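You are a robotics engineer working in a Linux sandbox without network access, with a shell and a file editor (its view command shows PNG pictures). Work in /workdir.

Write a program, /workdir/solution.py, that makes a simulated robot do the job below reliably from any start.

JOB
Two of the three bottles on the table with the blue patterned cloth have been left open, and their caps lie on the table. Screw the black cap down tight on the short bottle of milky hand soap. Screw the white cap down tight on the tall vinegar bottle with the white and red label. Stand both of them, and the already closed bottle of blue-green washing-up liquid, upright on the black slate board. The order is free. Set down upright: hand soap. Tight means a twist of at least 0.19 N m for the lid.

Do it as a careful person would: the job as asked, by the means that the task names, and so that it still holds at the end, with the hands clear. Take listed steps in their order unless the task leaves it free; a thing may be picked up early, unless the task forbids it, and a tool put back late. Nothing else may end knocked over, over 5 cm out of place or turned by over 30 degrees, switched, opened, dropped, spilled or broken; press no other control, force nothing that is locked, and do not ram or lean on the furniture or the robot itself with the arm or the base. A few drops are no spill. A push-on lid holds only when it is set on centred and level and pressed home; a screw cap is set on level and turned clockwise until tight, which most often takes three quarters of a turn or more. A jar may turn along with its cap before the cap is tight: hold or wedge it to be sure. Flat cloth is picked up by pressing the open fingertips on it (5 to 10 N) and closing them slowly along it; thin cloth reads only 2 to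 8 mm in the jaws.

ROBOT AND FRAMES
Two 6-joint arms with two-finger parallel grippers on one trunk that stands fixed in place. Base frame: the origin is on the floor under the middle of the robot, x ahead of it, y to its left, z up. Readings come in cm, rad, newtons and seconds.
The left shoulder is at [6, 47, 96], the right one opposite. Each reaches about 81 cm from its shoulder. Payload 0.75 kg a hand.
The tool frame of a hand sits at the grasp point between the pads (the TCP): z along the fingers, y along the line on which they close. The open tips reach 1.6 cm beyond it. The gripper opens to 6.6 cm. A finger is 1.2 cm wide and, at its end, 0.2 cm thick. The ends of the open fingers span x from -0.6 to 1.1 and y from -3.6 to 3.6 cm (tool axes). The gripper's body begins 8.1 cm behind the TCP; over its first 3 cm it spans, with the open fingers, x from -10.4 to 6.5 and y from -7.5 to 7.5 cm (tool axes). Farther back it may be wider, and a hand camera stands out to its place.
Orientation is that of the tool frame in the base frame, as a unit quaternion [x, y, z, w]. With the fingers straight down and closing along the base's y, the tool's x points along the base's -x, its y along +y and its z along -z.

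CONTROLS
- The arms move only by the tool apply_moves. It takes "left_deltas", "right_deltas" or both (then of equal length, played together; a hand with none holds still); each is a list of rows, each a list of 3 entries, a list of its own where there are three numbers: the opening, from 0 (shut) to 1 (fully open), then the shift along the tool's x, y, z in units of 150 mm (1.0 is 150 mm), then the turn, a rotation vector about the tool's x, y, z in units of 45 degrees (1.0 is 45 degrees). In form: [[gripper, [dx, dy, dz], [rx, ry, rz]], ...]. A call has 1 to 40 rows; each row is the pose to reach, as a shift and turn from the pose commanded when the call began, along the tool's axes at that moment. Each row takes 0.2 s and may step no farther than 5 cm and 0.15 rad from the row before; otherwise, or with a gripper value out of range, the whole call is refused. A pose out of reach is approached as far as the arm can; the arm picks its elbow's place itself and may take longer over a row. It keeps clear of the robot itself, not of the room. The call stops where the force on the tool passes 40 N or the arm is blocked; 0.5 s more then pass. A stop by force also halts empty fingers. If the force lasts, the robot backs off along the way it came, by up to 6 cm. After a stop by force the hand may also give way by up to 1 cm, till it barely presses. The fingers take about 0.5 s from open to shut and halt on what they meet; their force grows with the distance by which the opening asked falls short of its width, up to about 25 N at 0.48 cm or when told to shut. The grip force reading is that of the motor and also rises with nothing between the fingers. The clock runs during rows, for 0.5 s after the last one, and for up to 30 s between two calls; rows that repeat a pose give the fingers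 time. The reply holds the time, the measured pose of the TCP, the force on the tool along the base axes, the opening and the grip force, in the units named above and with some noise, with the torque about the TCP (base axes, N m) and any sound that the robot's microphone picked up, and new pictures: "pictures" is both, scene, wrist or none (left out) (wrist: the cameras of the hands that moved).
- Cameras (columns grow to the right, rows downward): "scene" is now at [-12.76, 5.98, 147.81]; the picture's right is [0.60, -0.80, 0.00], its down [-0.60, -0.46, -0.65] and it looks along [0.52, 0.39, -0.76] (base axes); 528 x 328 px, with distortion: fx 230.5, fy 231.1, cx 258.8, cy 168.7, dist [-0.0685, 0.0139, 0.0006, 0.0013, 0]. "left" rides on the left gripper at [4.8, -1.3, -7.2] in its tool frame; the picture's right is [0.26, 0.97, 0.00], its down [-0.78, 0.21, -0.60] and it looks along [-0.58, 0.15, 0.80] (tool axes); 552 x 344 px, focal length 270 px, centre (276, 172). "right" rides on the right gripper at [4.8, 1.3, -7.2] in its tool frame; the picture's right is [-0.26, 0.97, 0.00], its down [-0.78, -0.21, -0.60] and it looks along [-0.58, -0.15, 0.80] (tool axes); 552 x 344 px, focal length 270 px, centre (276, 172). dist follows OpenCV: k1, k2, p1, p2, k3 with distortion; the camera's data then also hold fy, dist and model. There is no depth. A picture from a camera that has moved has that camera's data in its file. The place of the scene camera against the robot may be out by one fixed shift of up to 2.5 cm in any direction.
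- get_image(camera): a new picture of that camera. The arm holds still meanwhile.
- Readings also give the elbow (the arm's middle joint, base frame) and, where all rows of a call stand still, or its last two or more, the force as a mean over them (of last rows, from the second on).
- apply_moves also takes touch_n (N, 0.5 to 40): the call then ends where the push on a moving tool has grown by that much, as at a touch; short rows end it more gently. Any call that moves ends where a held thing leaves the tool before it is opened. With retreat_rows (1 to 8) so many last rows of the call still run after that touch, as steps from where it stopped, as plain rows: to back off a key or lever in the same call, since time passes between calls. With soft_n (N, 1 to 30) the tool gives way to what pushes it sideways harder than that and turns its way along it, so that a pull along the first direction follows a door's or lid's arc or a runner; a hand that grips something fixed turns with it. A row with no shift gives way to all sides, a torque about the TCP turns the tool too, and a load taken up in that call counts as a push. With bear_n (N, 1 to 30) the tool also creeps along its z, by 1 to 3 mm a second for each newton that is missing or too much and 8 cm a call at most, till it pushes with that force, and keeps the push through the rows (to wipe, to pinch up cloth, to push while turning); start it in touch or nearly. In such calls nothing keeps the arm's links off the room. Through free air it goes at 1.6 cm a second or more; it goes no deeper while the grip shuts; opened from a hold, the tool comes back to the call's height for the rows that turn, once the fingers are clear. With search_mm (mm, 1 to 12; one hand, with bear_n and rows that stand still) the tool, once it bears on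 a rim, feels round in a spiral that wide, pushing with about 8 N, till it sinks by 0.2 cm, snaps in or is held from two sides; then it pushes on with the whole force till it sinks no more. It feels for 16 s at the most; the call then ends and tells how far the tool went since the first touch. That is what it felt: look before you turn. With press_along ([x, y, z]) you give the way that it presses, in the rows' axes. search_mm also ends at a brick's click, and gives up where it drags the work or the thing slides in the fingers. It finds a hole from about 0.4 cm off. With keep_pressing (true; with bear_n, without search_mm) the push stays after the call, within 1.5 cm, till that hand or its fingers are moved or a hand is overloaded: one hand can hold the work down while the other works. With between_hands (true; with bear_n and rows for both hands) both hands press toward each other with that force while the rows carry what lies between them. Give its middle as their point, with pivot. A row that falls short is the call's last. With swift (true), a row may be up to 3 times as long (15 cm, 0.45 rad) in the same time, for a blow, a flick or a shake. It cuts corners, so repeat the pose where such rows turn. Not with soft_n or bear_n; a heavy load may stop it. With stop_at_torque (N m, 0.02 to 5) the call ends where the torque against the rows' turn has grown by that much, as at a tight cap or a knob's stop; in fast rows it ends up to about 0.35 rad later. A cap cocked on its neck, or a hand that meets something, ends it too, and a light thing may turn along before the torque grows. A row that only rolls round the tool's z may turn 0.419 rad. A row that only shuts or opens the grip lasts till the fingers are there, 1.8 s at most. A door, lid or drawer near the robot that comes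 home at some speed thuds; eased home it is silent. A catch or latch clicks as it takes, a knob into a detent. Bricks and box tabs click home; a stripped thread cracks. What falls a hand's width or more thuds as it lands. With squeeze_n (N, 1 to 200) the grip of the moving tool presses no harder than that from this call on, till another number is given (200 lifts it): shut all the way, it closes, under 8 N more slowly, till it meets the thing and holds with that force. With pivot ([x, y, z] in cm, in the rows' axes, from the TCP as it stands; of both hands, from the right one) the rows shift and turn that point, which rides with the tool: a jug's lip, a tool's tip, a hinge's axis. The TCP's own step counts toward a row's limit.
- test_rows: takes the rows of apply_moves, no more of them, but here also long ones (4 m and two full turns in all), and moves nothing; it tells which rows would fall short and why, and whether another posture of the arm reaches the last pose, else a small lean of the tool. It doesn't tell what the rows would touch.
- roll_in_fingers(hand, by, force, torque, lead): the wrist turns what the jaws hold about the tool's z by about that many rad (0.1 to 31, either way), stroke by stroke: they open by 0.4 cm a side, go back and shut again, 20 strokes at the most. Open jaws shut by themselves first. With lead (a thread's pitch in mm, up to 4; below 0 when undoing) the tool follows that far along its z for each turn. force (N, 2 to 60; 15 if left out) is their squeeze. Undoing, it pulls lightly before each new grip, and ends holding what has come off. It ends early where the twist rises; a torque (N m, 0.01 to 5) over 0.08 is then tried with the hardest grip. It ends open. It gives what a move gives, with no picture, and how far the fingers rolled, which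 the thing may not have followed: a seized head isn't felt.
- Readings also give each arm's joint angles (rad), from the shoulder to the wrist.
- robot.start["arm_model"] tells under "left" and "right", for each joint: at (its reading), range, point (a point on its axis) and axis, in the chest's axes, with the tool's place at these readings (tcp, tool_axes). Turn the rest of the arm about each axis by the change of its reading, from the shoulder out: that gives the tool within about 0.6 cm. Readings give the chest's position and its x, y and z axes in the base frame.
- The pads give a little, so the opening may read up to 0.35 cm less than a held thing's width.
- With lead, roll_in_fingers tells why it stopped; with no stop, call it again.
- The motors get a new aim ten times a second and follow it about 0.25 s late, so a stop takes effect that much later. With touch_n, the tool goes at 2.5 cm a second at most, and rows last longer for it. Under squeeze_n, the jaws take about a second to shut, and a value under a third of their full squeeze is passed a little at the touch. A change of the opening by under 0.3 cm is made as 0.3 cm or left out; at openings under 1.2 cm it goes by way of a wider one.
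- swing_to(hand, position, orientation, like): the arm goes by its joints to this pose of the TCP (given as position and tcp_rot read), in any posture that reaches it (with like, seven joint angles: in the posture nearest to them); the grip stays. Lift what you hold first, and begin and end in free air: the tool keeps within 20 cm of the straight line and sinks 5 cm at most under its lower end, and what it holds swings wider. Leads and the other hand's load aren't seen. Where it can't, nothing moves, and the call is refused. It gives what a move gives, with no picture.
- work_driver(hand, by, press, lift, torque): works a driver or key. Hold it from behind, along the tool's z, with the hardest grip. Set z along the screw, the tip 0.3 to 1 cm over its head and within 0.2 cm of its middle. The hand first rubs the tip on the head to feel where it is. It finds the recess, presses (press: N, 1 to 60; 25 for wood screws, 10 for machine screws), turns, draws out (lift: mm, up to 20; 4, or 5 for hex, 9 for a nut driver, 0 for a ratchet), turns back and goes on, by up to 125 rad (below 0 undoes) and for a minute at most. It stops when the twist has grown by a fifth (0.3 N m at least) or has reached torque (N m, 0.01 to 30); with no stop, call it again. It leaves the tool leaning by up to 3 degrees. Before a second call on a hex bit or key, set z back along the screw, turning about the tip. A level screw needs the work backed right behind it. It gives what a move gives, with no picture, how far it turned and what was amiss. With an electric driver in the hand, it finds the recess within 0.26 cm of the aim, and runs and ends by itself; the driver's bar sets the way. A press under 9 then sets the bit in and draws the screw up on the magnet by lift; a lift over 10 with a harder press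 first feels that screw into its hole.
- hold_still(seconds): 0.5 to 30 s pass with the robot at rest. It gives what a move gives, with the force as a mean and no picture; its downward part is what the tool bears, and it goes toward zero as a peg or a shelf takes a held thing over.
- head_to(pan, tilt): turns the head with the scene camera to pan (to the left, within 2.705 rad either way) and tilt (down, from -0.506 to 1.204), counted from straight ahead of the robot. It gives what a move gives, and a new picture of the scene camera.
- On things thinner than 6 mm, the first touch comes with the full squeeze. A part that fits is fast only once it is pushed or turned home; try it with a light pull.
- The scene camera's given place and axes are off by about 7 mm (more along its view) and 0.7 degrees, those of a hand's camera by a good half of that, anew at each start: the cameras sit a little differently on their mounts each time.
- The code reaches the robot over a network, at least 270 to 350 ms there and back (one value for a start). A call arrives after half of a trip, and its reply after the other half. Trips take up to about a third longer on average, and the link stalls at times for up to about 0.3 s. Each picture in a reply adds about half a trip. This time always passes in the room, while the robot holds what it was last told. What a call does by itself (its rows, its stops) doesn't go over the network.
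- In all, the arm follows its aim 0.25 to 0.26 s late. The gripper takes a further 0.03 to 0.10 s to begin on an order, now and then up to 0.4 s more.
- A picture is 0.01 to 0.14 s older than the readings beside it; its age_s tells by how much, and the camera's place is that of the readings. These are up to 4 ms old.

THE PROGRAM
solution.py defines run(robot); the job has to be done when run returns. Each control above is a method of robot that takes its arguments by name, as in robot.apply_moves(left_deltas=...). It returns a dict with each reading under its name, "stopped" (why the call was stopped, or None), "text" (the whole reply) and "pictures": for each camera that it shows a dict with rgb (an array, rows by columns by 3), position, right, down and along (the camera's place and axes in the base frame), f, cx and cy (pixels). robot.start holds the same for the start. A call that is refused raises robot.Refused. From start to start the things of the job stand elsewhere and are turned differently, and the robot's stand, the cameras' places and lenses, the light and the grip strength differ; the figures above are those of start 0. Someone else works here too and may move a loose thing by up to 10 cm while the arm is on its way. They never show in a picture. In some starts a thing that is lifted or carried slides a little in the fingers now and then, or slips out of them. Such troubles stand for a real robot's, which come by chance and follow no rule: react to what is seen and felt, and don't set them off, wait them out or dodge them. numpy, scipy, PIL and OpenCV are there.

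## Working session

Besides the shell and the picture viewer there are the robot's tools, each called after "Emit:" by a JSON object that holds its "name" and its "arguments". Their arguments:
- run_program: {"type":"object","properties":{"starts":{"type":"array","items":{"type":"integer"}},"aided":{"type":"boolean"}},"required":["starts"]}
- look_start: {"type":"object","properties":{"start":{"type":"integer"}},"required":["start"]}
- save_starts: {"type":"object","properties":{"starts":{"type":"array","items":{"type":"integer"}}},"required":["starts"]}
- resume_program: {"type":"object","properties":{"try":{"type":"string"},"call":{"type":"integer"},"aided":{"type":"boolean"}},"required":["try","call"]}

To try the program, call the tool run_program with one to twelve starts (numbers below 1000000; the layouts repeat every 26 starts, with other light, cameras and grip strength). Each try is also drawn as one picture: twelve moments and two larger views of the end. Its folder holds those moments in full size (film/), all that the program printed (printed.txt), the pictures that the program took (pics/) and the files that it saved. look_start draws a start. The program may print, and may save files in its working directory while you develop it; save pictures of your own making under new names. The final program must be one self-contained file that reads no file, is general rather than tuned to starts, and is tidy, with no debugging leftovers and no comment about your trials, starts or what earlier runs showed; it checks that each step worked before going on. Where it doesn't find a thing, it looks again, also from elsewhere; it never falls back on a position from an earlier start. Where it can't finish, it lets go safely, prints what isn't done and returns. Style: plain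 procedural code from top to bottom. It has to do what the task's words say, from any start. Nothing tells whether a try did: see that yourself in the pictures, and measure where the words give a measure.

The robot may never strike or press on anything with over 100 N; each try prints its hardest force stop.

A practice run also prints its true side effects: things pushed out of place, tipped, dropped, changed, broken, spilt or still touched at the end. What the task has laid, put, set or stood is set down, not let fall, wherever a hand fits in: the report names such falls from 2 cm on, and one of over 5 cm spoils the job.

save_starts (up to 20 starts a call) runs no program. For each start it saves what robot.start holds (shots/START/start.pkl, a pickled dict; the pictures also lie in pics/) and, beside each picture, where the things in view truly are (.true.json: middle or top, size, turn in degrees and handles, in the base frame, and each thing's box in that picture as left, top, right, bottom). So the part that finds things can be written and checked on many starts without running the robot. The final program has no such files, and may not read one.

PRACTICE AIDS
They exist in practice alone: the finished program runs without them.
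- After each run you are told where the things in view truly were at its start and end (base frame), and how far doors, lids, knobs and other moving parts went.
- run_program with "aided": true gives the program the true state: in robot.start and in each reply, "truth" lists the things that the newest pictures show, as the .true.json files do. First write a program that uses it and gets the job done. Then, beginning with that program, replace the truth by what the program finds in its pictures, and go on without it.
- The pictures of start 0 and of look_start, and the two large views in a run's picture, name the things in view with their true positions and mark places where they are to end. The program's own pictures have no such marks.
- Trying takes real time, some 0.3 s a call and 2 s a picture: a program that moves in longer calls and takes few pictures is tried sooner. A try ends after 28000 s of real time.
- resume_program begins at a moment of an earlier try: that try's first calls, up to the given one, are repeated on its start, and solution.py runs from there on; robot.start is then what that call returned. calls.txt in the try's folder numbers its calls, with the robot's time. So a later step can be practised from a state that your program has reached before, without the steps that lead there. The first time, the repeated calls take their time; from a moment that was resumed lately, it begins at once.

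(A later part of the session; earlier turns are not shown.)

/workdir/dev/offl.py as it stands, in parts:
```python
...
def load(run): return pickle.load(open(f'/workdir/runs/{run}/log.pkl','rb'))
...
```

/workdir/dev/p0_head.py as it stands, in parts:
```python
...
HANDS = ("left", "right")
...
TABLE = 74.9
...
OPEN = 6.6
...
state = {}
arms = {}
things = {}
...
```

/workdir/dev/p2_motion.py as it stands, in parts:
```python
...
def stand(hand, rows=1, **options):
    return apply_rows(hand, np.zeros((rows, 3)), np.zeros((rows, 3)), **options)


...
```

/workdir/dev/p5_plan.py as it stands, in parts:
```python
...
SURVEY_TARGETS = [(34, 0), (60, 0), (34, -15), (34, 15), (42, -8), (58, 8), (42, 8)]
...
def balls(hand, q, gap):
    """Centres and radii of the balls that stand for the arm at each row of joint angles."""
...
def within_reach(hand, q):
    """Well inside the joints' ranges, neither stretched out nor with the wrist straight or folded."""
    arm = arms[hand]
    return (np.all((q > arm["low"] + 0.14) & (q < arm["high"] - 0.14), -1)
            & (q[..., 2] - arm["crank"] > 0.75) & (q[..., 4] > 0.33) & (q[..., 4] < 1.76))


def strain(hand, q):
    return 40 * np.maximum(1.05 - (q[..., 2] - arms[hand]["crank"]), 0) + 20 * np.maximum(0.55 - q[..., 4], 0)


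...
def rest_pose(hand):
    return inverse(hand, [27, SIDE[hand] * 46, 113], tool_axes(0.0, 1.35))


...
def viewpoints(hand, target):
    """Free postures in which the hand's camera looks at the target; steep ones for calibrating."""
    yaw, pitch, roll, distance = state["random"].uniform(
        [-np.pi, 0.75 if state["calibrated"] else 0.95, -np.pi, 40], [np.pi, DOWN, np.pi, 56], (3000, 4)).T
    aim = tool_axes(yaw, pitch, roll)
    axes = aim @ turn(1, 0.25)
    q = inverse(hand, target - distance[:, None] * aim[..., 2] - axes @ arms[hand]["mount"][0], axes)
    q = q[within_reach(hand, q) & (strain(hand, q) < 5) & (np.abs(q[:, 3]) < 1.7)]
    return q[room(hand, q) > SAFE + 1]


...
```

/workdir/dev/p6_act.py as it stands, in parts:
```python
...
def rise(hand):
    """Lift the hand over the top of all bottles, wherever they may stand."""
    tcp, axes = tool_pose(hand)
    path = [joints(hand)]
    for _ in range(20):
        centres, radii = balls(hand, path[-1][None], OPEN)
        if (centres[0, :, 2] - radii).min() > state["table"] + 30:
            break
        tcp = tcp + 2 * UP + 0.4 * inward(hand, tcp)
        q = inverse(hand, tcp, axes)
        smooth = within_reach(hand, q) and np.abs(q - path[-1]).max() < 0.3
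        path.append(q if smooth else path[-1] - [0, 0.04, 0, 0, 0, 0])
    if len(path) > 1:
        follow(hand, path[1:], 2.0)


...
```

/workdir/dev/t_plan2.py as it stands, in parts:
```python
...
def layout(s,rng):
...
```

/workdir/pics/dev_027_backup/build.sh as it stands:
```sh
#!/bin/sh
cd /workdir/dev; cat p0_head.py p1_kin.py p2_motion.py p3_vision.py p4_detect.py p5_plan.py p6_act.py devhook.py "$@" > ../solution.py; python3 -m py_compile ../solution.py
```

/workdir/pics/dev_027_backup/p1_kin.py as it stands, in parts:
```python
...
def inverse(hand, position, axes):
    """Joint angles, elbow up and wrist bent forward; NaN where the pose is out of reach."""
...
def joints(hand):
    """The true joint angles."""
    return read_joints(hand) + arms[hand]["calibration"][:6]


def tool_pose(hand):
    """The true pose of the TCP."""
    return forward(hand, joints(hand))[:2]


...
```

Emit:
{"name": "resume_program", "arguments": {"try": "035_start62", "call": 78, "aided": true}}

```text
start 62: the program ran to its end; ended at 1132 s after 316 calls; force stops 0; side effects: none; picture: runs/036_start62/film.png
truly, at the start (base frame, cm): washing-up liquid bottle middle [32.0, 11.3, 84.8], turned -26.0 degrees; slate board middle [64.7, 9.2, 75.8], turned 179.0 degrees; hand soap bottle middle [42.0, 24.0, 82.8], turned 0.0 degrees; vinegar cleaner bottle middle [36.2, 2.7, 88.3], turned 67.0 degrees; lid middle [32.0, 11.3, 94.2], turned -26.0 degrees; lid middle [32.0, 27.0, 75.7], turned 0.0 degrees
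truly, at the end (base frame, cm): washing-up liquid bottle middle [69.8, 11.8, 86.6], turned 4.0 degrees; slate board middle [64.7, 9.2, 75.8], turned 179.0 degrees; hand soap bottle middle [53.7, 11.4, 84.6], turned -4.0 degrees; vinegar cleaner bottle middle [62.0, 8.8, 90.1], turned 70.0 degrees
soap [-0.12  0.14 -0.17 -0.  ] 0.72  true [38.8, 11.2, 82.8] tilt 0 yaw 0.0
[318 934s]   descended [ 0.03 -0.03  0.04] 
[319 937s] set hand soap [ 0.42 -0.15  0.96] lid [38.8, 11.3, 90.5] t0 y70.0  true [38.8, 11.3, 82.8] tilt 0 yaw 0.0
[322 942s] top hand soap [ 0.13 -0.04 -0.06  0.  ] 0.64  true [38.8, 11.3, 82.8] tilt 0 yaw 0.0
[322 942s] cap on neck hand soap lid [38.8, 11.3, 90.6] t0 y70.0  true [38.8, 11.3, 82.8] tilt 0 yaw 0.0
[326 948s]   descended [-0.06 -0.02 -0.04] 
[327 949s] regripped hand soap 2.86  true [38.8, 11.3, 82.8] tilt 0 yaw 0.0
   [328] stopped: stopped in row 34 (left hand): the torque grew by the amount asked; the commanded pose is now the measured one
[333 963s] tighten [0.42 0.45 0.44 0.3  0.46] 2.81 
[333 963s] turned hand soap 5.02 0.38 [ 0.05  0.02 16.12] lid [38.7, 11.3, 90.3] t1 y156.0  true [38.7, 11.2, 82.8] tilt 1 yaw -4.0
The black cap is tight: the twist reads 0.38 N m after 0.80 turns.
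== checkpoint 337 step
[339 982s] move hand soap left 0.65 [39.21 11.08  0.  ] [54.21 11.08  0.  ] 8.84  true [38.7, 11.1, 82.8] tilt 0 yaw -4.0
[341 994s] confirm hand soap [-0.32 -0.11 -0.  ] 0.62 2 [-0.32 -0.1  -0.  ] 0.62  true [38.7, 11.1, 82.8] tilt 0 yaw -4.0
[343 997s] confirm hand soap [-0.22 -0.16 -0.  ] 0.72 2 [-0.2  -0.15 -0.  ] 0.73  true [38.7, 11.1, 82.8] tilt 0 yaw -4.0
[346 1002s] gripped hand soap 2.65 [ 0.11 -0.15 15.36]  true [38.7, 11.1, 82.8] tilt 0 yaw -4.0
[348 1007s] carry hand soap 2.65 [-0.08 -0.19  0.24]  true [49.1, 11.1, 87.1] tilt 0 yaw -4.0
[349 1009s] carry hand soap 2.65 [-0.    0.03 -0.12]  true [53.6, 11.4, 86.7] tilt 0 yaw -3.0
[351 1011s]   descended [0.05 0.03 0.01] 
[352 1014s] down hand soap [ 0.13  0.03 -0.05] 2.65  true [53.7, 11.4, 84.6] tilt 0 yaw -4.0
[355 1019s] confirm hand soap [-0.48  0.02  0.  ] 0.88 2 [-0.49  0.03  0.  ] 0.88  true [53.7, 11.4, 84.6] tilt 0 yaw -4.0
== checkpoint 355 step
Trouble: row 1 steps farther than a row can; nothing moved.
[357 1031s] trouble washi [69.8, 11.8, 86.6] t0; slate [64.7, 9.2, 75.8] t0; hand  [53.7, 11.4, 84.6] t0; vineg [62.0, 8.8, 90.1] t0 
[393 1132s] slate [65.   9.5] -1.50 0.59 
[393 1132s]    before [0.59] 
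[393 1132s] found hand soap [54.02 11.03 76.85] 0.70 1.78  true [53.7, 11.4, 84.6] tilt 0 yaw -4.0
[393 1132s] found vinegar [62.45  8.44 76.85] 0.45 2.86  true [62.0, 8.8, 90.1] tilt 0 yaw 70.0
[393 1132s] found washing-up liquid [70.21 11.48 76.85] 0.22 0.60  true [69.8, 11.8, 86.6] tilt 0 yaw 4.0
Done.
real 4692 [(237, 4144), (78, 475)]
```

```bash
cd /workdir; cut -c1-200 runs/036_start62/printed.txt | head -130
```

```text
[118 369s] slate [65.   9.5] -1.50 0.71 
[118 369s]    before [0.7] 
[118 369s] elsewhere hand soap [21.6  -6.78 75.05] 0.06 [42.01 23.07 75.05] 0.00  true [41.6, 17.0, 82.8] tilt 0 yaw 0.0
[118 369s] elsewhere hand soap [42.08 16.74 75.05] 0.20 [40.76 25.14 75.05] 0.06  true [41.6, 17.0, 82.8] tilt 0 yaw 0.0
[118 369s] found hand soap [42.08 16.74 75.05] 0.20 -10.31  true [41.6, 17.0, 82.8] tilt 0 yaw 0.0
[118 369s] found vinegar [23.28 -8.44 75.05] 0.60 -27.74  true [22.9, -8.2, 88.3] tilt 0 yaw 68.0
[118 369s] found washing-up liquid [70.13 11.17 76.85] 0.34 0.91  true [69.8, 11.8, 86.6] tilt 0 yaw 4.0
[118 369s] found black cap [32.27 -7.2  75.05] 0.72 -17.78 
[118 369s] found white cap [32.16 26.54 75.05] 0.62 -18.77 
[118 369s] caps [('black cap', array([32.16, 26.54, 75.05]), np.float32(4.1472225)), ('white cap', array([32.27, -7.2 , 75.05]), np.float32(5.5159307))] 
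== checkpoint 118 located
[118 369s] work cost hand soap inf 2.93  true [41.6, 17.0, 82.8] tilt 0 yaw 0.0
[118 369s] move hand soap left 0.30 [42.08 16.74 -2.09] [39.08 10.74 -2.09] 2.93  true [41.6, 17.0, 82.8] tilt 0 yaw 0.0
[120 393s] confirm hand soap [0.   0.15 0.  ] 0.72 1 [0.   0.15 0.  ] 0.72  true [41.6, 17.0, 82.8] tilt 0 yaw 0.0
[122 396s] confirm hand soap [0.03 0.02 0.  ] 0.81 1 [0.03 0.02 0.  ] 0.81  true [41.6, 17.0, 82.8] tilt 0 yaw 0.0
[125 402s] gripped hand soap 2.10 [-0.09 -0.15 14.07]  true [41.6, 17.0, 82.8] tilt 0 yaw 0.0
[128 407s] carry hand soap 2.04 [ 0.21 -0.06  0.13]  true [39.1, 11.2, 84.4] tilt 1 yaw 0.0
[130 410s]   descended [-0.05  0.02  0.24] 
[131 412s] down hand soap [-0.05 -0.1  -0.07] 2.04  true [38.8, 11.2, 82.8] tilt 0 yaw 0.0
[134 417s] confirm hand soap [0.26 0.43 0.  ] 0.60 1 [0.25 0.45 0.  ] 0.61  true [38.7, 11.2, 82.8] tilt 0 yaw 0.0
== checkpoint 134 step
[135 422s] work cost hand soap 0.00 None  true [38.7, 11.2, 82.8] tilt 0 yaw 0.0
[135 422s] cap hand soap left  true [38.7, 11.2, 82.8] tilt 0 yaw 0.0
[137 427s] confirm black cap [ 0.2   0.31 -0.  ] 1.00 1 [ 0.2  0.3 -0. ] 1.00 
[142 434s]   descended [-0.03  0.08 -0.05] 
[143 436s] gripped black cap 2.83 [-0.13  0.07  1.7 ] 
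[147 450s] confirm hand soap [ 0.48 -0.71 -0.  ] 0.00 1 [ 4.45 -5.95  0.  ] 0.28  true [38.7, 11.2, 82.8] tilt 0 yaw 0.0
Trouble: the hand soap is not where it was.
[147 450s] trouble washi [69.8, 11.8, 86.6] t0; slate [64.7, 9.2, 75.8] t0; hand  [38.7, 11.2, 82.8] t0; vineg [22.9, -8.2, 88.3] t0; lid [37.9, 12.4, 95.0] t1; lid [32.0, -7.0, 75.7] t0; lid [69.8, 1
[185 581s] slate [65.5  9.5] 0.00 0.62 
[185 581s]    before [0.62] 
[185 581s] found hand soap [39.12 11.02 75.05] 0.52 -13.11  true [38.7, 11.2, 82.8] tilt 0 yaw 0.0
[185 581s] found vinegar [23.21 -8.52 75.05] 0.52 -27.80  true [22.9, -8.2, 88.3] tilt 0 yaw 68.0
[185 581s] found washing-up liquid [70.21 11.32 76.85] 0.41 0.75  true [69.8, 11.8, 86.6] tilt 0 yaw 4.0
[185 581s] found white cap [32.3  -7.24 75.05] 0.84 -17.76 
[189 602s]   descended [-0.04  0.24 -0.11] 
== checkpoint 192 located
[193 611s] work cost vinegar 5.51 None  true [22.9, -8.2, 88.3] tilt 0 yaw 68.0
[193 611s] cap vinegar right  true [22.9, -8.2, 88.3] tilt 0 yaw 68.0
[195 617s] confirm white cap [-0.01  0.07 -0.  ] 1.00 1 [-0.01  0.07 -0.  ] 1.00 
[200 624s]   descended [0.07 0.   0.11] 
[201 626s] gripped white cap 2.86 [0.17 0.14 1.93] 
[206 646s] confirm vinegar [ 0.09  0.08 -0.  ] 0.88 1 [ 0.09  0.08 -0.  ] 0.88  true [22.9, -8.2, 88.3] tilt 0 yaw 68.0
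[208 649s] confirm vinegar [ 0.05 -0.04 -0.  ] 0.85 1 [ 0.05 -0.04 -0.  ] 0.85  true [22.9, -8.2, 88.3] tilt 0 yaw 68.0
[210 653s] gripped vinegar 4.80 [ 0.11  0.19 14.12]  true [22.9, -8.3, 88.3] tilt 0 yaw 69.0
== checkpoint 210 held
[212 655s] held cap [ 0.16 -0.02 -0.15  0.  ] 
[212 655s] top vinegar [ 0.08 -0.07  0.21  0.  ] 0.55  true [22.9, -8.3, 88.3] tilt 1 yaw 69.0
[216 661s]   descended [-0.01 -0.02  0.11] 
[217 664s] set vinegar [ 0.21 -0.04  0.59] lid [22.9, -8.4, 101.7] t8 y-107.0  true [23.0, -8.3, 88.3] tilt 0 yaw 69.0
[218 667s] set vinegar [0.62 0.02 0.78] lid [23.2, -8.2, 101.6] t0 y-107.0  true [23.1, -8.2, 88.3] tilt 0 yaw 69.0
[221 671s] top vinegar [ 0.26  0.17  0.32 -0.  ] 0.56  true [23.0, -8.3, 88.3] tilt 0 yaw 69.0
[221 671s] cap on neck vinegar lid [23.0, -8.3, 101.6] t0 y-107.0  true [23.0, -8.3, 88.3] tilt 0 yaw 69.0
[225 677s]   descended [-0.07 -0.06  0.31] 
[226 679s] regripped vinegar 2.86  true [23.0, -8.3, 88.3] tilt 0 yaw 69.0
   [227] stopped: stopped in row 34 (right hand): the torque grew by the amount asked; the commanded pose is now the measured one
[232 694s] tighten [0.31 0.3  0.45 0.47 0.38] 2.86 
[232 694s] turned vinegar 5.07 0.42 [-0.3   0.21 27.49] lid [23.0, -8.1, 101.3] t1 y-35.0  true [23.0, -7.9, 88.3] tilt 1 yaw 51.0
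The white cap is tight: the twist reads 0.42 N m after 0.81 turns.
== checkpoint 236 step
[238 710s] move vinegar left 0.30 [23.56 -8.42 -0.52] [62.56  8.08 -0.17] 38.38  true [23.0, -7.6, 88.3] tilt 0 yaw 51.0
[240 722s] confirm vinegar [ 0.03  0.69 -0.  ] 0.69 2 [ 0.05  0.68 -0.  ] 0.70  true [23.0, -7.6, 88.3] tilt 0 yaw 51.0
[242 725s] confirm vinegar [-0.61  0.96 -0.  ] 0.67 2 [ 2.06 -1.9  -0.  ] 0.67  true [23.0, -7.6, 88.3] tilt 0 yaw 51.0
[244 729s] gripped vinegar 2.02 [ 0.08  0.03 22.75]  true [22.9, -7.8, 88.3] tilt 1 yaw 51.0
[247 735s] carry vinegar 2.02 [-0.03  0.01  0.77]  true [33.4, -8.1, 91.4] tilt 1 yaw 51.0
[248 738s] carry vinegar 2.02 [ 0.11 -0.05 -0.68]  true [43.8, 0.7, 91.6] tilt 1 yaw 58.0
[249 740s] carry vinegar 2.02 [-0.08 -0.05  0.66]  true [54.3, 3.9, 93.0] tilt 1 yaw 71.0
[250 743s] carry vinegar 2.02 [ 0.07 -0.07 -0.05]  true [61.8, 8.5, 92.3] tilt 1 yaw 70.0
[252 746s]   descended [-0.07  0.03 -0.05] 
[253 748s] down vinegar [-0.05  0.01  0.  ] 2.02  true [61.7, 8.6, 90.1] tilt 1 yaw 70.0
[256 754s] confirm vinegar [0.02 0.23 0.  ] 0.54 2 [0.02 0.23 0.  ] 0.54  true [62.0, 8.8, 90.1] tilt 0 yaw 70.0
== checkpoint 256 step
[257 761s] work cost hand soap 0.36 None  true [38.7, 11.2, 82.8] tilt 0 yaw 0.0
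[257 761s] cap hand soap left  true [38.7, 11.2, 82.8] tilt 0 yaw 0.0
[259 766s] confirm black cap [1.22 0.27 0.  ] 0.52 1 [1.2  0.25 0.  ] 1.00 
Trouble: the black cap is not where it was.
[259 766s] trouble washi [69.8, 11.8, 86.6] t0; slate [64.7, 9.2, 75.8] t0; hand  [38.7, 11.2, 82.8] t0; vineg [62.0, 8.8, 90.1] t0; lid [28.9, 18.6, 75.7] t0; lid [62.0, 8.8, 103.0] t0 
[296 880s] slate [65.   9.5] 0.00 0.71 
[296 880s]    before [0.71] 
[296 880s] found hand soap [39.21 10.98 75.05] 0.51 -13.02  true [38.7, 11.2, 82.8] tilt 0 yaw 0.0
[296 880s] found vinegar [62.34  8.38 76.85] 0.49 2.79  true [62.0, 8.8, 90.1] tilt 0 yaw 70.0
[296 880s] found washing-up liquid [70.34 11.32 76.85] 0.30 0.75  true [69.8, 11.8, 86.6] tilt 0 yaw 4.0
[296 880s] found black cap [29.19 18.24 75.05] 0.65 -21.53 
== checkpoint 296 located
[296 880s] work cost hand soap 1.38 None  true [38.7, 11.2, 82.8] tilt 0 yaw 0.0
[296 880s] cap hand soap left  true [38.7, 11.2, 82.8] tilt 0 yaw 0.0
[298 899s] confirm black cap [ 0.3 -0.1  0. ] 1.00 1 [ 0.25 -0.05  0.  ] 1.00 
[303 906s]   descended [0.09 0.04 0.03] 
[304 908s] gripped black cap 2.86 [ 0.17 -0.19  1.82] 
[308 918s] confirm hand soap [-0.02 -0.03 -0.  ] 1.00 1 [-0.02 -0.02 -0.  ] 1.00  true [38.7, 11.2, 82.8] tilt 0 yaw 0.0
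[310 922s] confirm hand soap [-0.03 -0.03 -0.  ] 1.00 1 [-0.03 -0.03 -0.  ] 1.00  true [38.7, 11.2, 82.8] tilt 0 yaw 0.0
[312 926s] gripped hand soap 6.24 [-0.06 -0.4   7.59]  true [38.7, 11.2, 82.8] tilt 0 yaw 0.0
== checkpoint 312 held
[314 928s] held cap [-0.43  0.04  0.01  0.03] 
[314 928s] top hand soap [-0.12  0.14 -0.17 -0.  ] 0.72  true [38.8, 11.2, 82.8] tilt 0 yaw 0.0
[318 934s]   descended [ 0.03 -0.03  0.04] 
[319 937s] set hand soap [ 0.42 -0.15  0.96] lid [38.8, 11.3, 90.5] t0 y70.0  true [38.8, 11.3, 82.8] tilt 0 yaw 0.0
[322 942s] top hand soap [ 0.13 -0.04 -0.06  0.  ] 0.64  true [38.8, 11.3, 82.8] tilt 0 yaw 0.0
[322 942s] cap on neck hand soap lid [38.8, 11.3, 90.6] t0 y70.0  true [38.8, 11.3, 82.8] tilt 0 yaw 0.0
[326 948s]   descended [-0.06 -0.02 -0.04] 
[327 949s] regripped hand soap 2.86  true [38.8, 11.3, 82.8] tilt 0 yaw 0.0
   [328] stopped: stopped in row 34 (left hand): the torque grew by the amount asked; the commanded pose is now the measured one
[333 963s] tighten [0.42 0.45 0.44 0.3  0.46] 2.81 
[333 963s] turned hand soap 5.02 0.38 [ 0.05  0.02 16.12] lid [38.7, 11.3, 90.3] t1 y156.0  true [38.7, 11.2, 82.8] tilt 1 yaw -4.0
The black cap is tight: the twist reads 0.38 N m after 0.80 turns.
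== checkpoint 337 step
[339 982s] move hand soap left 0.65 [39.21 11.08  0.  ] [54.21 11.08  0.  ] 8.84  true [38.7, 11.1, 82.8] tilt 0 yaw -4.0
[341 994s] confirm hand soap [-0.32 -0.11 -0.  ] 0.62 2 [-0.32 -0.1  -0.  ] 0.62  true [38.7, 11.1, 82.8] tilt 0 yaw -4.0
[343 997s] confirm hand soap [-0.22 -0.16 -0.  ] 0.72 2 [-0.2  -0.15 -0.  ] 0.73  true [38.7, 11.1, 82.8] tilt 0 yaw -4.0
[346 1002s] gripped hand soap 2.65 [ 0.11 -0.15 15.36]  true [38.7, 11.1, 82.8] tilt 0 yaw -4.0
[348 1007s] carry hand soap 2.65 [-0.08 -0.19  0.24]  true [49.1, 11.1, 87.1] tilt 0 yaw -4.0
[349 1009s] carry hand soap 2.65 [-0.    0.03 -0.12]  true [53.6, 11.4, 86.7] tilt 0 yaw -3.0
[351 1011s]   descended [0.05 0.03 0.01] 
[352 1014s] down hand soap [ 0.13  0.03 -0.05] 2.65  true [53.7, 11.4, 84.6] tilt 0 yaw -4.0
[355 1019s] confirm hand soap [-0.48  0.02  0.  ] 0.88 2 [-0.49  0.03  0.  ] 0.88  true [53.7, 11.4, 84.6] tilt 0 yaw -4.0
== checkpoint 355 step
Trouble: row 1 steps farther than a row can; nothing moved.
[357 1031s] trouble washi [69.8, 11.8, 86.6] t0; slate [64.7, 9.2, 75.8] t0; hand  [53.7, 11.4, 84.6] t0; vineg [62.0, 8.8, 90.1] t0 
[393 1132s] slate [65.   9.5] -1.50 0.59 
[393 1132s]    before [0.59] 
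[393 1132s] found hand soap [54.02 11.03 76.85] 0.70 1.78  true [53.7, 11.4, 84.6] tilt 0 yaw -4.0
[393 1132s] found vinegar [62.45  8.44 76.85] 0.45 2.86  true [62.0, 8.8, 90.1] tilt 0 yaw 70.0
[393 1132s] found washing-up liquid [70.21 11.48 76.85] 0.22 0.60  true [69.8, 11.8, 86.6] tilt 0 yaw 4.0
Done.
real 4692 [(237, 4144), (78, 475)]
```

View /workdir/runs/036_start62/film.png

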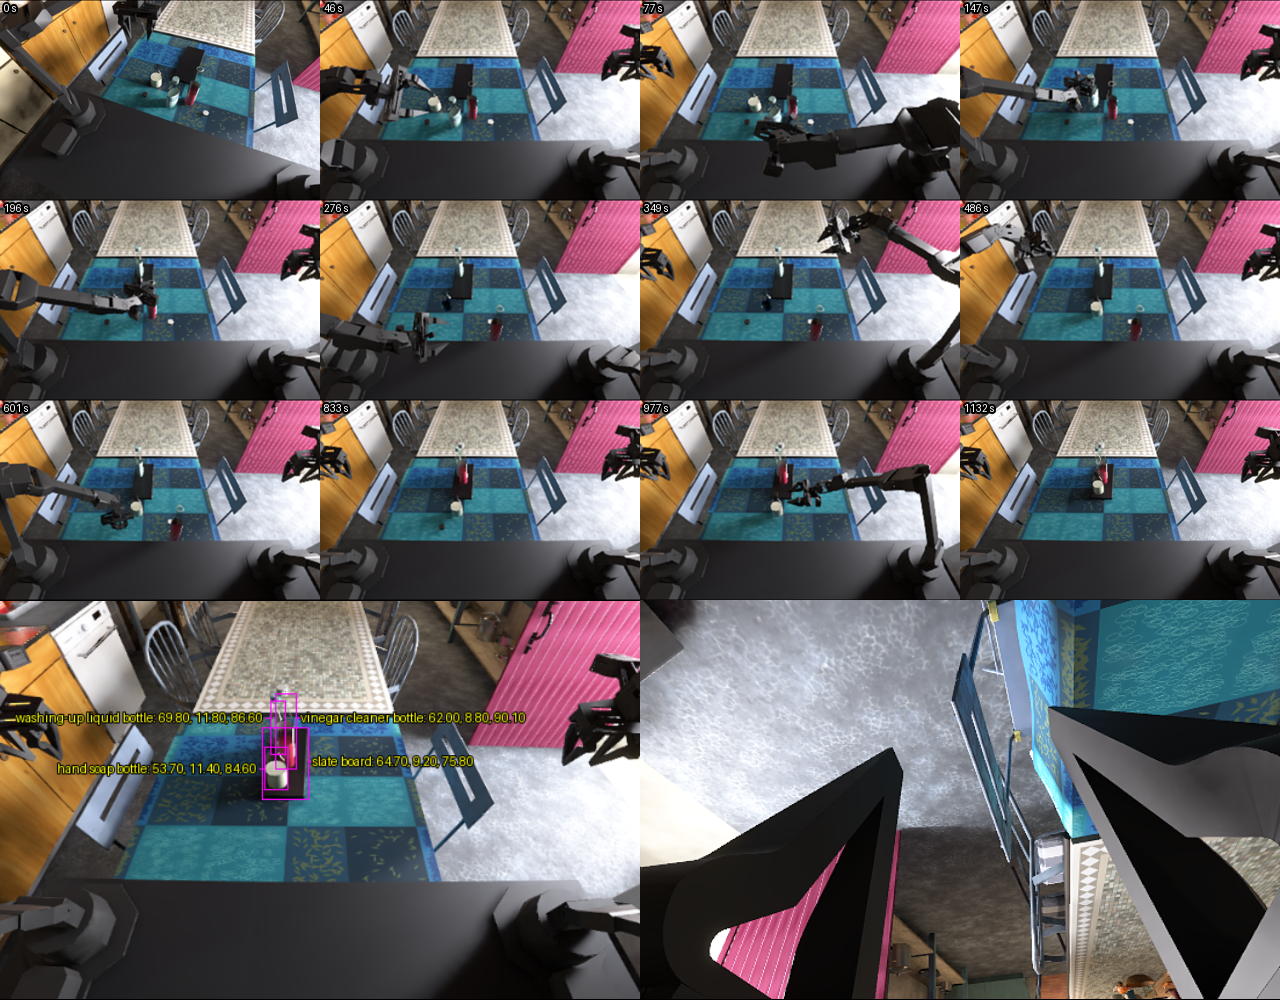

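```bash
cd /workdir/dev; grep -l "steps farther" ../runs/*/printed.txt; cat > t_ref.py <<'EOF'
from offl import *
L=load('036_start62'); V,st,ar=pickle.load(open('/workdir/runs/036_start62/views.pkl','rb')); state.update(st); arms.update(ar)
np.set_printoptions(precision=3)
for n in range(353-78,360-78):
    c,r,a=L[n]; state['reply']=r
    print(n+78,c,a,r['time_s'],r.get('stopped')); 
    for h in HANDS: print('   ',h,joints(h),tool_pose(h)[0])
    print(r['text'][:400].replace('\n',' | '))
print(rest_pose('left'))
EOF
python3 t_ref.py; sed -n 353,360p ../runs/036_start62/calls.txt
```

```text
../runs/026_start9/printed.txt
../runs/036_start62/printed.txt
353 apply_moves {} 1015.3 None
    left [ 0.837  0.584  1.464 -1.124  0.717 -1.558] [54.253 11.117 91.784]
    right [ 0.024 -0.64   1.911  0.016  1.634  0.035] [ 26.188 -46.105 113.048]
time_s: 1015.3 | left_position: [54.17, 11.45, 91.87] | left_tcp_rot: [0.892, -0.029, 0.451, -0.023] | left_wrist_force: [-1.2, 2.3, 3.6] | left_mean force: [-1.9, 2.63, 3.82] | left_moment: [-0.15, -0.02, -0.2] | left_finger_gap: 6.59 | left_grip_force: 0.1 | left_joint angles: [0.841, 0.586, 0.0, 1.47, -1.143, 0.737, -1.604] | left_elbow: [20.4, 30.88, 117.7] | right_position: [25.88, -45.64, 113.06] | right_tcp_rot:
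354 apply_moves {} 1018.0 None
    left [ 0.946  0.37   1.588 -1.046  0.848 -1.603] [47.891 11.082 98.359]
    right [ 0.024 -0.64   1.911  0.016  1.635  0.035] [ 26.178 -46.105 113.058]
time_s: 1018.0 | left_position: [47.81, 11.43, 98.44] | left_tcp_rot: [0.891, -0.027, 0.452, -0.025] | left_wrist_force: [11.8, -15.2, -2.2] | left_moment: [-0.24, -0.06, -0.33] | left_finger_gap: 6.59 | left_grip_force: 0.0 | left_joint angles: [0.949, 0.374, 0.0, 1.593, -1.066, 0.867, -1.649] | left_elbow: [15.61, 33.6, 121.8] | right_position: [25.87, -45.64, 113.07] | right_tcp_rot: [-0.014, 0.994, 0.027, 0.109] | 
355 apply_moves {'pictures': 'wrist'} 1019.0 None
    left [ 0.948  0.369  1.588 -1.045  0.852 -1.607] [47.821 11.091 98.398]
    right [ 0.024 -0.64   1.911  0.016  1.635  0.035] [ 26.178 -46.105 113.058]
time_s: 1019.0 | left_position: [47.74, 11.44, 98.48] | left_tcp_rot: [0.891, -0.029, 0.452, -0.025] | left_wrist_force: [9.8, -11.1, -3.9] | left_mean force: [9.41, -11.32, -3.6] | left_moment: [-0.24, -0.09, -0.32] | left_finger_gap: 6.59 | left_grip_force: 0.1 | left_joint angles: [0.951, 0.372, 0.0, 1.593, -1.065, 0.871, -1.653] | left_elbow: [15.51, 33.59, 121.81] | right_position: [25.87, -45.64, 113.07] | right_
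356 apply_moves {} 1026.0 None
    left [ 0.016 -0.627  1.891  0.015  1.636  0.016] [ 26.706  46.34  113.365]
    right [ 0.024 -0.641  1.911  0.016  1.635  0.035] [ 26.159 -46.105 113.068]
time_s: 1026.0 | left_position: [26.22, 46.68, 113.16] | left_tcp_rot: [0.024, 0.994, 0.003, 0.107] | left_wrist_force: [9.5, -2.0, 7.8] | left_moment: [0.06, -0.36, -0.01] | left_finger_gap: 6.59 | left_grip_force: 0.1 | left_joint angles: [0.019, -0.625, 0.0, 1.895, -0.005, 1.656, -0.03] | left_elbow: [-6.71, 47.31, 123.79] | right_position: [25.85, -45.64, 113.08] | right_tcp_rot: [-0.014, 0.994, 0.027, 0.109] | rig
357 apply_moves {} 1030.7 None
    left [ 1.874 -0.771  2.554  0.007  1.631  0.009] [ 3.716 40.009 96.143]
    right [ 0.024 -0.642  1.911  0.016  1.635  0.035] [ 26.148 -46.115 113.078]
time_s: 1030.7 | left_position: [4.19, 40.43, 96.08] | left_tcp_rot: [0.809, 0.569, 0.123, -0.085] | left_wrist_force: [-2.2, -9.6, 4.9] | left_moment: [0.29, -0.03, -0.01] | left_finger_gap: 6.59 | left_grip_force: 0.1 | left_joint angles: [1.878, -0.768, 0.0, 2.559, -0.014, 1.651, -0.037] | left_elbow: [11.01, 62.81, 121.69] | left hand out of reach, approached as far as the arm can: row 18 (row 18: the arm would
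358 apply_moves {} 1032.5 None
    left [ 1.876 -0.771  2.556  0.006  1.631  0.009] [ 3.715 40.039 96.112]
    right [ 0.024 -0.642  1.911  0.016  1.635  0.035] [ 26.148 -46.115 113.088]
time_s: 1032.5 | left_position: [4.19, 40.46, 96.05] | left_tcp_rot: [0.809, 0.568, 0.124, -0.085] | left_wrist_force: [-0.9, -10.2, 4.6] | left_mean force: [-1.31, -9.36, 4.49] | left_moment: [0.26, -0.03, 0.0] | left_finger_gap: 6.59 | left_grip_force: 0.1 | left_joint angles: [1.88, -0.768, 0.0, 2.56, -0.014, 1.651, -0.037] | left_elbow: [11.01, 62.81, 121.69] | right_position: [25.84, -45.65, 113.1] | right_tcp_rot
359 apply_moves {} 1034.8 None
    left [ 1.877 -0.771  2.557  0.006  1.63   0.011] [ 3.724 40.08  96.071]
    right [-0.265 -0.985  1.839  0.174  1.726 -0.178] [ 17.861 -46.562 120.586]
time_s: 1034.8 | left_position: [4.2, 40.5, 96.01] | left_tcp_rot: [0.809, 0.569, 0.124, -0.085] | left_wrist_force: [-1.3, -8.2, 3.4] | left_moment: [0.34, -0.07, 0.01] | left_finger_gap: 6.59 | left_grip_force: 0.1 | left_joint angles: [1.881, -0.768, 0.0, 2.562, -0.014, 1.651, -0.035] | left_elbow: [11.09, 62.79, 121.69] | right_position: [17.7, -46.0, 120.58] | right_tcp_rot: [-0.018, 0.959, 0.028, 0.281] | right_w
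[ 0.06  -0.611  1.892 -0.014  1.634  0.057]
353 1015.3 s apply_moves
354 1018.0 s apply_moves
355 1019.0 s apply_moves
356 1026.0 s apply_moves
357 1030.7 s apply_moves
358 1032.5 s apply_moves
359 1034.8 s apply_moves
360 1036.3 s apply_moves
```

```bash
cd /workdir/dev; cat > t_ref2.py <<'EOF'
from offl import *
L=load('036_start62')
for n in range(357-78,362-78):
    for l in L[n][1]['text'].split('\n'):
        if not l.startswith(('left_','right_','chest','head','time')): print(n+78,l[:600])
import collections,re
C=collections.Counter()
for d in sorted(glob.glob('/workdir/runs/03[2-6]_*')+glob.glob('/workdir/runs/02[78]_*')):
    if not os.path.exists(d+'/log.pkl'): continue
    L=pickle.load(open(d+'/log.pkl','rb'))
    for n,(c,r,a) in enumerate(L):
        for l in r.get('text','').split('\n'):
            if 'out of reach' in l or 'as far as' in l: print(d[-14:],n,r['time_s'],l[:260], r['left_position'],r['right_position'])
EOF
python3 t_ref2.py
```

```text
357 left hand out of reach, approached as far as the arm can: row 18 (row 18: the arm would meet the robot's body; short by 0.9 cm and 0.07 rad)
357 left joints allow a turn about the tool's z of: [0.0, -0.175]
358 right joints allow a turn about the tool's z of: [2.967, -2.967]
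359 right hand out of reach, approached as far as the arm can: row 7 (row 7: the arm can't take that pose from this posture; short by 0.7 cm and 0.017 rad)
359 right joints allow a turn about the tool's z of: [3.665, -2.967]
360 left joints allow a turn about the tool's z of: [0.0, -0.175]
361 left hand out of reach, approached as far as the arm can: row 9 (row 9: the arm would meet the robot's body; short by 0.5 cm and 0.07 rad)
361 left joints allow a turn about the tool's z of: [2.967, -2.967]
ns/027_start15 145 421.5 right hand out of reach, approached as far as the arm can: row 8 (row 8: the arm can't take that pose from this posture; short by 2.0 cm and 0.07 rad) [27.26, 46.04, 113.24] [17.69, -46.23, 121.01]
ns/028_start33 223 646.8 right hand out of reach, approached as far as the arm can: row 22 (row 22: the arm would meet the robot's body; short by 0.3 cm and 0.052 rad) [27.19, 45.67, 113.1] [12.03, -31.76, 100.39]
ns/028_start34 104 286.4 left hand out of reach, approached as far as the arm can: row 1 (row 1: the arm can't take that pose from this posture; short by 0.0 cm and 0.052 rad) [41.61, 12.55, 91.24] [41.37, 12.48, 82.57]
ns/028_start34 220 572.3 left hand out of reach, approached as far as the arm can: row 13 (row 13: the arm would meet the robot's body; short by 1.0 cm and 0.035 rad) [13.45, 31.36, 98.25] [26.46, -46.56, 113.19]
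ns/028_start37 180 504.6 right hand out of reach, approached as far as the arm can: row 1 (row 1: the arm can't take that pose from this posture; short by 0.0 cm and 0.052 rad) [24.27, -7.17, 90.38] [23.3, -6.77, 102.05]
ns/032_start45 233 643.0 right hand out of reach, approached as far as the arm can: row 14 (row 14: joint 6 at its end (1 is at the shoulder); short by 0.6 cm and 0.017 rad) [26.85, 46.37, 112.71] [14.93, -32.86, 104.19]
34_start843126 86 270.7 right hand out of reach, approached as far as the arm can: row 39 (row 39: the arm would meet the robot's body; short by 0.7 cm and 0.0 rad) [25.92, 46.7, 112.91] [14.08, -31.66, 102.34]
34_start843126 255 700.3 left hand out of reach, approached as far as the arm can: row 12 (row 12: the arm would meet the robot's body; short by 0.4 cm and 0.035 rad) [14.27, 28.67, 101.55] [26.58, -46.46, 113.04]
ns/035_start58 243 673.6 right hand out of reach, approached as far as the arm can: row 15 (row 15: the arm would meet the robot's body; short by 0.6 cm and 0.017 rad) [27.35, 45.01, 113.24] [12.12, -32.18, 101.24]
ns/035_start60 290 787.8 left hand out of reach, approached as far as the arm can: row 28 (row 28: the arm would meet the robot's body; short by 0.6 cm and 0.157 rad) [8.65, 37.79, 94.92] [26.64, -46.12, 113.03]
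ns/035_start60 548 1474.4 left hand out of reach, approached as far as the arm can: row 9 (row 9: the arm can't take that pose from this posture; short by 0.5 cm and 0.017 rad) [12.66, 32.49, 135.68] [23.38, 8.35, 88.93]
ns/035_start61 114 370.3 right hand out of reach, approached as far as the arm can: row 29 (row 29: the arm would meet the robot's body; short by 0.5 cm and 0.105 rad) [27.42, 45.76, 113.38] [6.78, -29.93, 98.15]
ns/035_start61 272 843.2 right hand out of reach, approached as far as the arm can: row 21 (row 21: the arm would meet the robot's body; short by 0.8 cm and 0.07 rad) [27.51, 46.04, 113.14] [9.34, -27.99, 99.08]
ns/035_start61 315 1009.6 right hand out of reach, approached as far as the arm can: row 15 (row 15: the arm would meet the robot's body; short by 1.5 cm and 0.035 rad) [27.39, 45.9, 113.45] [7.62, -27.51, 99.42]
ns/035_start62 85 263.7 right hand out of reach, approached as far as the arm can: row 4 (row 4: the arm can't take that pose from this posture; short by 2.1 cm and 0.07 rad) [26.57, 46.37, 113.17] [16.72, -46.52, 122.07]
ns/035_start62 120 375.1 right hand out of reach, approached as far as the arm can: row 7 (row 7: the arm can't take that pose from this posture; short by 0.4 cm and 0.017 rad) [26.23, 46.29, 112.9] [17.92, -46.04, 120.79]
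ns/036_start62 7 263.6 right hand out of reach, approached as far as the arm can: row 4 (row 4: the arm can't take that pose from this posture; short by 1.9 cm and 0.052 rad) [26.45, 46.31, 113.17] [16.7, -46.52, 122.05]
ns/036_start62 279 1030.7 left hand out of reach, approached as far as the arm can: row 18 (row 18: the arm would meet the robot's body; short by 0.9 cm and 0.07 rad) [4.19, 40.43, 96.08] [25.84, -45.65, 113.09]
ns/036_start62 281 1034.8 right hand out of reach, approached as far as the arm can: row 7 (row 7: the arm can't take that pose from this posture; short by 0.7 cm and 0.017 rad) [4.2, 40.5, 96.01] [17.7, -46.0, 120.58]
ns/036_start62 283 1038.9 left hand out of reach, approached as far as the arm can: row 9 (row 9: the arm would meet the robot's body; short by 0.5 cm and 0.07 rad) [5.17, 43.58, 101.43] [17.59, -46.01, 120.73]
ns/036_start62 284 1041.0 left hand out of reach, approached as far as the arm can: row 5 (row 5: the arm can't take that pose from this posture; short by 0.6 cm and 0.052 rad) [7.04, 41.02, 105.22] [17.58, -46.01, 120.76]
```

```bash
cd /workdir/dev; python3 - <<'EOF'
def sub(f,a,b,n=1):
    s=open(f).read(); assert s.count(a)==n,(f,a,s.count(a)); open(f,'w').write(s.replace(a,b))
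sub('p5_plan.py','''    q = inverse(hand, target - distance[:, None] * aim[..., 2] - axes @ arms[hand]["mount"][0], axes)
    q = q[within_reach(hand, q) & (strain(hand, q) < 5) & (np.abs(q[:, 3]) < 1.7)]
''','''    tcp = target - distance[:, None] * aim[..., 2] - axes @ arms[hand]["mount"][0]
    q, off_shoulder = inverse(hand, tcp, axes), np.linalg.norm(tcp - arms[hand]["shoulder"], axis=1) > 25
    q = q[off_shoulder & within_reach(hand, q) & (strain(hand, q) < 5) & (np.abs(q[:, 3]) < 1.7)]
''')
sub('p6_act.py','''        if (centres[0, :, 2] - radii).min() > state["table"] + 30:''','''        if (centres[0, :, 2] - radii)[:-2].min() > state["table"] + 30:''')
sub('p6_act.py','''"""Lift the hand over the top of all bottles, wherever they may stand."""''','''"""Lift the hand and the forearm over the top of all bottles, wherever they may stand."""''')
EOF
cat > t_vp2.py <<'EOF'
from t_plan2 import *
for s in (0,7,18,20,25,3,10):
    layout(s,np.random.default_rng(0)); things.clear(); state['slate']=None; state['unsure']=True
    for cal in (False,True):
        state['calibrated']=cal
        print(s,cal,round(state['middle']),[[len(viewpoints(h,np.array([x,state['middle']+y,TABLE]))) for x,y in SURVEY_TARGETS] for h in HANDS])
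c,r=balls('left',rest_pose('left')[None],OPEN); print((c[0,:,2]-r))
EOF
python3 t_vp2.py; python3 - <<'EOF'
import pickle,glob,numpy as np
d=[]
for f in sorted(glob.glob('/workdir/runs/03[24]_*/log.pkl')):
    L=pickle.load(open(f,'rb')); k=[]
    for c,r,a in L[:40]:
        if a.get('pictures')=='wrist':
            k.append(min(np.linalg.norm(np.array(r[h+'_position'])-[6,s*47,96]) if np.linalg.norm(np.array(r[h+'_position'])-[27,s*46,113])>3 else 99 for h,s in(('left',1),('right',-1))))
    print(f[-26:-8],sum(np.array(k)<25),end='; ')
EOF
```

```text
0 False 19 [[490, 129, 352, 350, 285, 205, 495], [48, 2, 186, 2, 50, 0, 1]]
0 True 19 [[409, 128, 295, 248, 280, 198, 353], [54, 8, 201, 15, 72, 2, 8]]
7 False -1 [[228, 33, 65, 486, 78, 89, 247], [271, 25, 495, 67, 275, 12, 85]]
7 True -1 [[213, 47, 110, 404, 88, 84, 223], [245, 41, 409, 109, 266, 22, 103]]
18 False -1 [[230, 33, 65, 488, 78, 90, 247], [273, 25, 495, 67, 274, 12, 84]]
18 True -1 [[214, 47, 111, 403, 87, 83, 223], [244, 43, 411, 109, 265, 22, 103]]
20 False -11 [[104, 10, 23, 321, 23, 33, 125], [462, 77, 458, 174, 434, 53, 193]]
20 True -11 [[112, 9, 46, 302, 35, 45, 138], [368, 86, 313, 193, 375, 64, 188]]
25 False -16 [[68, 4, 9, 234, 7, 20, 80], [515, 98, 398, 260, 493, 66, 263]]
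25 True -16 [[76, 7, 23, 244, 19, 33, 107], [396, 105, 273, 266, 387, 78, 240]]
3 False 9 [[404, 81, 179, 471, 164, 140, 402], [127, 7, 346, 18, 140, 0, 23]]
3 True 9 [[361, 97, 197, 357, 170, 141, 319], [135, 21, 335, 38, 166, 7, 44]]
10 False 9 [[400, 82, 178, 475, 161, 140, 398], [127, 7, 349, 18, 139, 0, 21]]
10 True 9 [[361, 95, 195, 362, 167, 139, 317], [135, 23, 333, 39, 166, 8, 44]]
[111.18 112.14 113.32 114.84 115.37 116.85 111.18 112.14 113.32 114.84 115.37 116.85 118.59 118.59 118.59 118.59 118.59 117.97 121.34 123.6  123.02 124.32 128.71 119.58 122.08 123.29 124.49 125.69
 126.89 128.09 110.22 100.87]
r/runs/032_start38 1; r/runs/032_start39 1; r/runs/032_start40 1; r/runs/032_start41 1; r/runs/032_start42 1; r/runs/032_start43 2; r/runs/032_start44 2; r/runs/032_start45 2; r/runs/032_start46 1; r/runs/032_start47 0; r/runs/032_start50 1; r/runs/032_start51 2; uns/034_start12998 1; ns/034_start190275 1; ns/034_start277740 3; ns/034_start366582 3; ns/034_start455863 2; ns/034_start524469 1; runs/034_start5309 1; ns/034_start608351 0; ns/034_start731204 1; ns/034_start843126 1; uns/034_start90417 0; ns/034_start999113 2; 
```

```bash
cd /workdir
python3 dev/final.py; grep -n "#" solution.py | cut -c1-170; grep -n -i -E "trial|start [0-9]|earlier|debug|note\(|checkpoint|truth" solution.py; sed -n '/^def play/,/^def settle/p;/^def looks_of/,/^def brightness/p;/^def locate_things/,/^def shut_on/p' solution.py
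```

```text
unused top {'run'}
undefined set()
1498 lines; longest 113
26:# Corners of a finger in the tool's axes, from its inner face outward, with a small margin.
30:# An arm's calibration: joint offsets, tilt and shift of its base, shift and turn of its camera.
34:# How far the aim of each joint has to lead it before it moves.
38:# ---------------------------------------------------------------- kinematics
154:# ---------------------------------------------------------------- motion
271:# ---------------------------------------------------------------- cameras and calibration
461:# ---------------------------------------------------------------- finding things
463:# Colours as ranges of log brightness and of log red over green, and the most log blue over green.
469:# What shows of each thing: upright cylinders as two half widths, bottom, top and colour.
533:        # So low a cylinder is the ring round an open neck, whose core is clear.
653:# Edges as arcs round an upright axis: radius, height, and the span of angles from the near side.
702:# ---------------------------------------------------------------- planning
704:# Each thing as stacked cylinders (radius, top) and, for bottles, the heights that matter.
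719:# The task's 0.19 N m, and what the wrist's friction adds to its reading.
724:# The gripper as balls (x, y, z, radius) in the tool's axes; a finger's y counts from its inner face.
1063:# ---------------------------------------------------------------- looking
1180:        # Without its top, a bottle's distance from the camera is hard to tell.
1188:    # A doubt is settled when a survey has since found the thing in the same place.
1195:# ---------------------------------------------------------------- handling bottles
1250:# ---------------------------------------------------------------- handling caps
1364:                # So early a stop means that the cap is cocked: turn it back until it lies level.
1400:# ---------------------------------------------------------------- the job
676:        trials = best + scale * spread * state["random"].uniform(-1, 1, (3000, 4))
677:        axes = turn(1, trials[:, 3])[..., 2] @ frame.T
678:        strength = edge_strength(view, centre + trials[:, :3] @ frame.T, axes, edges, width)
679:        best = trials[(strength - 0.03 * ((trials / spread) ** 2).sum(1)).argmax()]
def play(hand, path, step):
    """Send a path in rows of at most step cm; returns the rows passed and those that a stop left over."""
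    rows = spaced(hand, np.vstack([read_joints(hand), path]), step)
    for first in range(0, len(rows), 40):
        if not send(hand, rows[first:first + 40]):
            stand(hand, 2)
            reached = first + np.abs(rows[first:first + 40] - read_joints(hand)).max(1).argmin()
            return rows[:reached], rows[reached:]
    return rows, rows[:0]


def follow(hand, path, step=3.5, retry=True):
    """Move through true joint angles. After a stop by force try once more, slowly, or else go back."""
    begin = read_joints(hand)
    passed, left_over = play(hand, np.atleast_2d(path) - arms[hand]["calibration"][:6], step)
    if len(left_over) and retry:
        left_over = play(hand, left_over, min(step, 1.0))[1]
    if len(left_over):
        play(hand, np.vstack([passed[::-1], begin]), min(step, 2.0))
        raise RuntimeError(f"the {hand} arm is held up on its way")


def settle(hand, q, tolerance):
def looks_of(name):
    """The parts by which a thing is known as it now stands."""
    if name in state["capped"] and name in CAP_OF:
        cap = (1.5, 1.5), MOUTH[name] - 1.2, MOUTH[name] + 0.4, GREY
        return [cap] if name in state["by_top"] else [LOOKS[name][0], cap]
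    return [RINGS[name]] if name in state["by_top"] else LOOKS[name]


def best_foot(parts, views, feet):
    """The likeliest of the feet for a thing with these parts, refined, and its score."""
    feet = feet + floor_at(feet)[:, None] * UP
    if len(views) > 2 and len(feet) > 4000 and parts[0] not in RINGS.values():
        tops = np.array([likeness(colours_at(view, feet[None] + parts[0][2] * UP), parts[0][3])[0]
                         for view in views])
        feet = feet[np.argsort(-np.nansum(tops, 0) / (np.isfinite(tops).sum(0) + 1))[:4000]]
    feet = feet[np.argsort(-scores(views, feet, parts, 0.3))[:len(feet) // 80 + 1]]
    feet = (feet[:, None] + grid((0, 0), (0.15, 0.15), 0.15)).reshape(-1, 3)
    rough = scores(views, feet, parts, 0.3)
    feet = feet[rough.argmax()] + grid((0, 0), (0.4, 0.4), 0.05)
    fine = scores(views, feet, parts, 0.12)
    return feet[fine >= 0.95 * fine.max()].mean(0), rough.max()


def vacant(feet, others):
    """Those of the feet on which none of the other things stands."""
    for other in others:
        feet = feet[np.linalg.norm((feet - things[other])[:, :2], axis=1) > LOOKS[other][0][0][1] + 1]
    return feet


def search(name, views, found):
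    """Search the whole cloth, but favour the place where a bottle was last seen."""
    foot, score = best_foot(looks_of(name), views, vacant(grid((50, state["middle"]), (31, 36), 0.42), found))
    if name in MOUTH and name in things and np.linalg.norm(foot - things[name]) > 1.5:
        near, near_score = best_foot(looks_of(name), views, grid(things[name], (1.2, 1.2), 0.3))
        if near_score > 0.75 * score:
            return near, near_score
    return foot, score


def find_thing(name, views, found):
    """A thing's foot and score; an open bottle whose contents do not show is known by its top alone."""
    is_open = name in CAP_OF and name not in state["capped"]
    if is_open:
        state["by_top"].discard(name)
    foot, score = search(name, views, found)
    if is_open and score < 0.25:
        state["by_top"].add(name)
        foot, score = search(name, views, found)
    return foot, score


def brightness(foot, views):
def locate_things():
    """Find the slate, the bottles and the loose caps; the first time, also calibrate the arms."""
    targets = [foot + SHAPES[name][-1][1] / 2 * UP for name, foot in things.items()]
    targets += [np.array([x, state["middle"] + y, TABLE]) for x, y in SURVEY_TARGETS]
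    views = look_around(targets[:len(SURVEY_TARGETS)])
    if not state["calibrated"]:
        state["calibrated"] = calibrate(views)
        if not state["calibrated"]:
            raise RuntimeError("the cloth's pattern is too faint to go by")
    slate = find_slate(views)
    if slate is None:
        raise RuntimeError("the slate is not to be seen")
    state["slate"] = slate
    in_use = [CAP_OF.get(name) for name in state["capped"]] + [arms[hand]["load"] for hand in HANDS]
    names = [name for name in LOOKS if name not in in_use]
    for k, name in enumerate(names):
        foot, score = find_thing(name, views, names[:k])
        if score < (0.15 if name in MOUTH else 0.25):
            raise RuntimeError(f"the {name} is not to be seen")
        things[name] = foot
    if "black cap" in names and "white cap" in names:
        things["black cap"], things["white cap"] = sorted(
            (things["black cap"], things["white cap"]), key=lambda foot: brightness(foot, views))


def confirm(name, hand):
    """Look from near by that a thing stands where it is thought to; returns the place that is seen."""
    view, place, parts, slack = take_view(hand), things[name], looks_of(name), 0.6
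    if parts[1:] and not in_sight(view, place + MOUTH[name] * UP):
        # Without its top, a bottle's distance from the camera is hard to tell.
        parts, slack = parts[:1], 2.7
    x, y, _ = place - view["t"]
    near = place * [1, 1, 0] + grid((0, 0), (slack, 0.6), 0.3) @ turn(2, np.arctan2(y, x)).T
    foot, score = best_foot(parts, [view], near)
    rival = best_foot(parts, [view], vacant(grid(place, (10.5, 10.5), 0.3), set(things) - {name}))
    if score > max(0.2 if name in MOUTH else 0.6, 0.7 * rival[1]):
        return foot
    # A doubt is settled when a survey has since found the thing in the same place.
    if name in state["doubted"] and np.linalg.norm(place - state["doubted"][name]) < 0.8:
        return place
    state["doubted"][name] = place
    raise RuntimeError(f"the {name} is not where it was")


# ---------------------------------------------------------------- handling bottles

def shut_on(hand, name, least, most):
```

```bash
cd /workdir; sed -i 's/\btrials\b/guesses/g' dev/p4_detect.py; python3 dev/final.py; cp solution.py dev/final_037.py; python3 -c "
import random
r=random.SystemRandom(); lay=r.sample(range(26),26); s=[r.randrange(100,38000)*26+l for l in lay]
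print(s[:12],lay[:12]); print(s[12:24],lay[12:24]); print(s[24:],lay[24:])"
```

```text
unused top {'run'}
undefined set()
1498 lines; longest 113
[251332, 957244, 54078, 930078, 657693, 191112, 536777, 197313, 318181, 146882, 837222, 51537] [16, 2, 24, 6, 23, 12, 7, 25, 19, 8, 22, 5]
[162078, 90509, 390382, 896441, 437211, 531782, 611197, 132146, 345453, 15375, 649065, 164684] [20, 3, 18, 13, 21, 4, 15, 14, 17, 9, 1, 0]
[51360, 163369] [10, 11]
```

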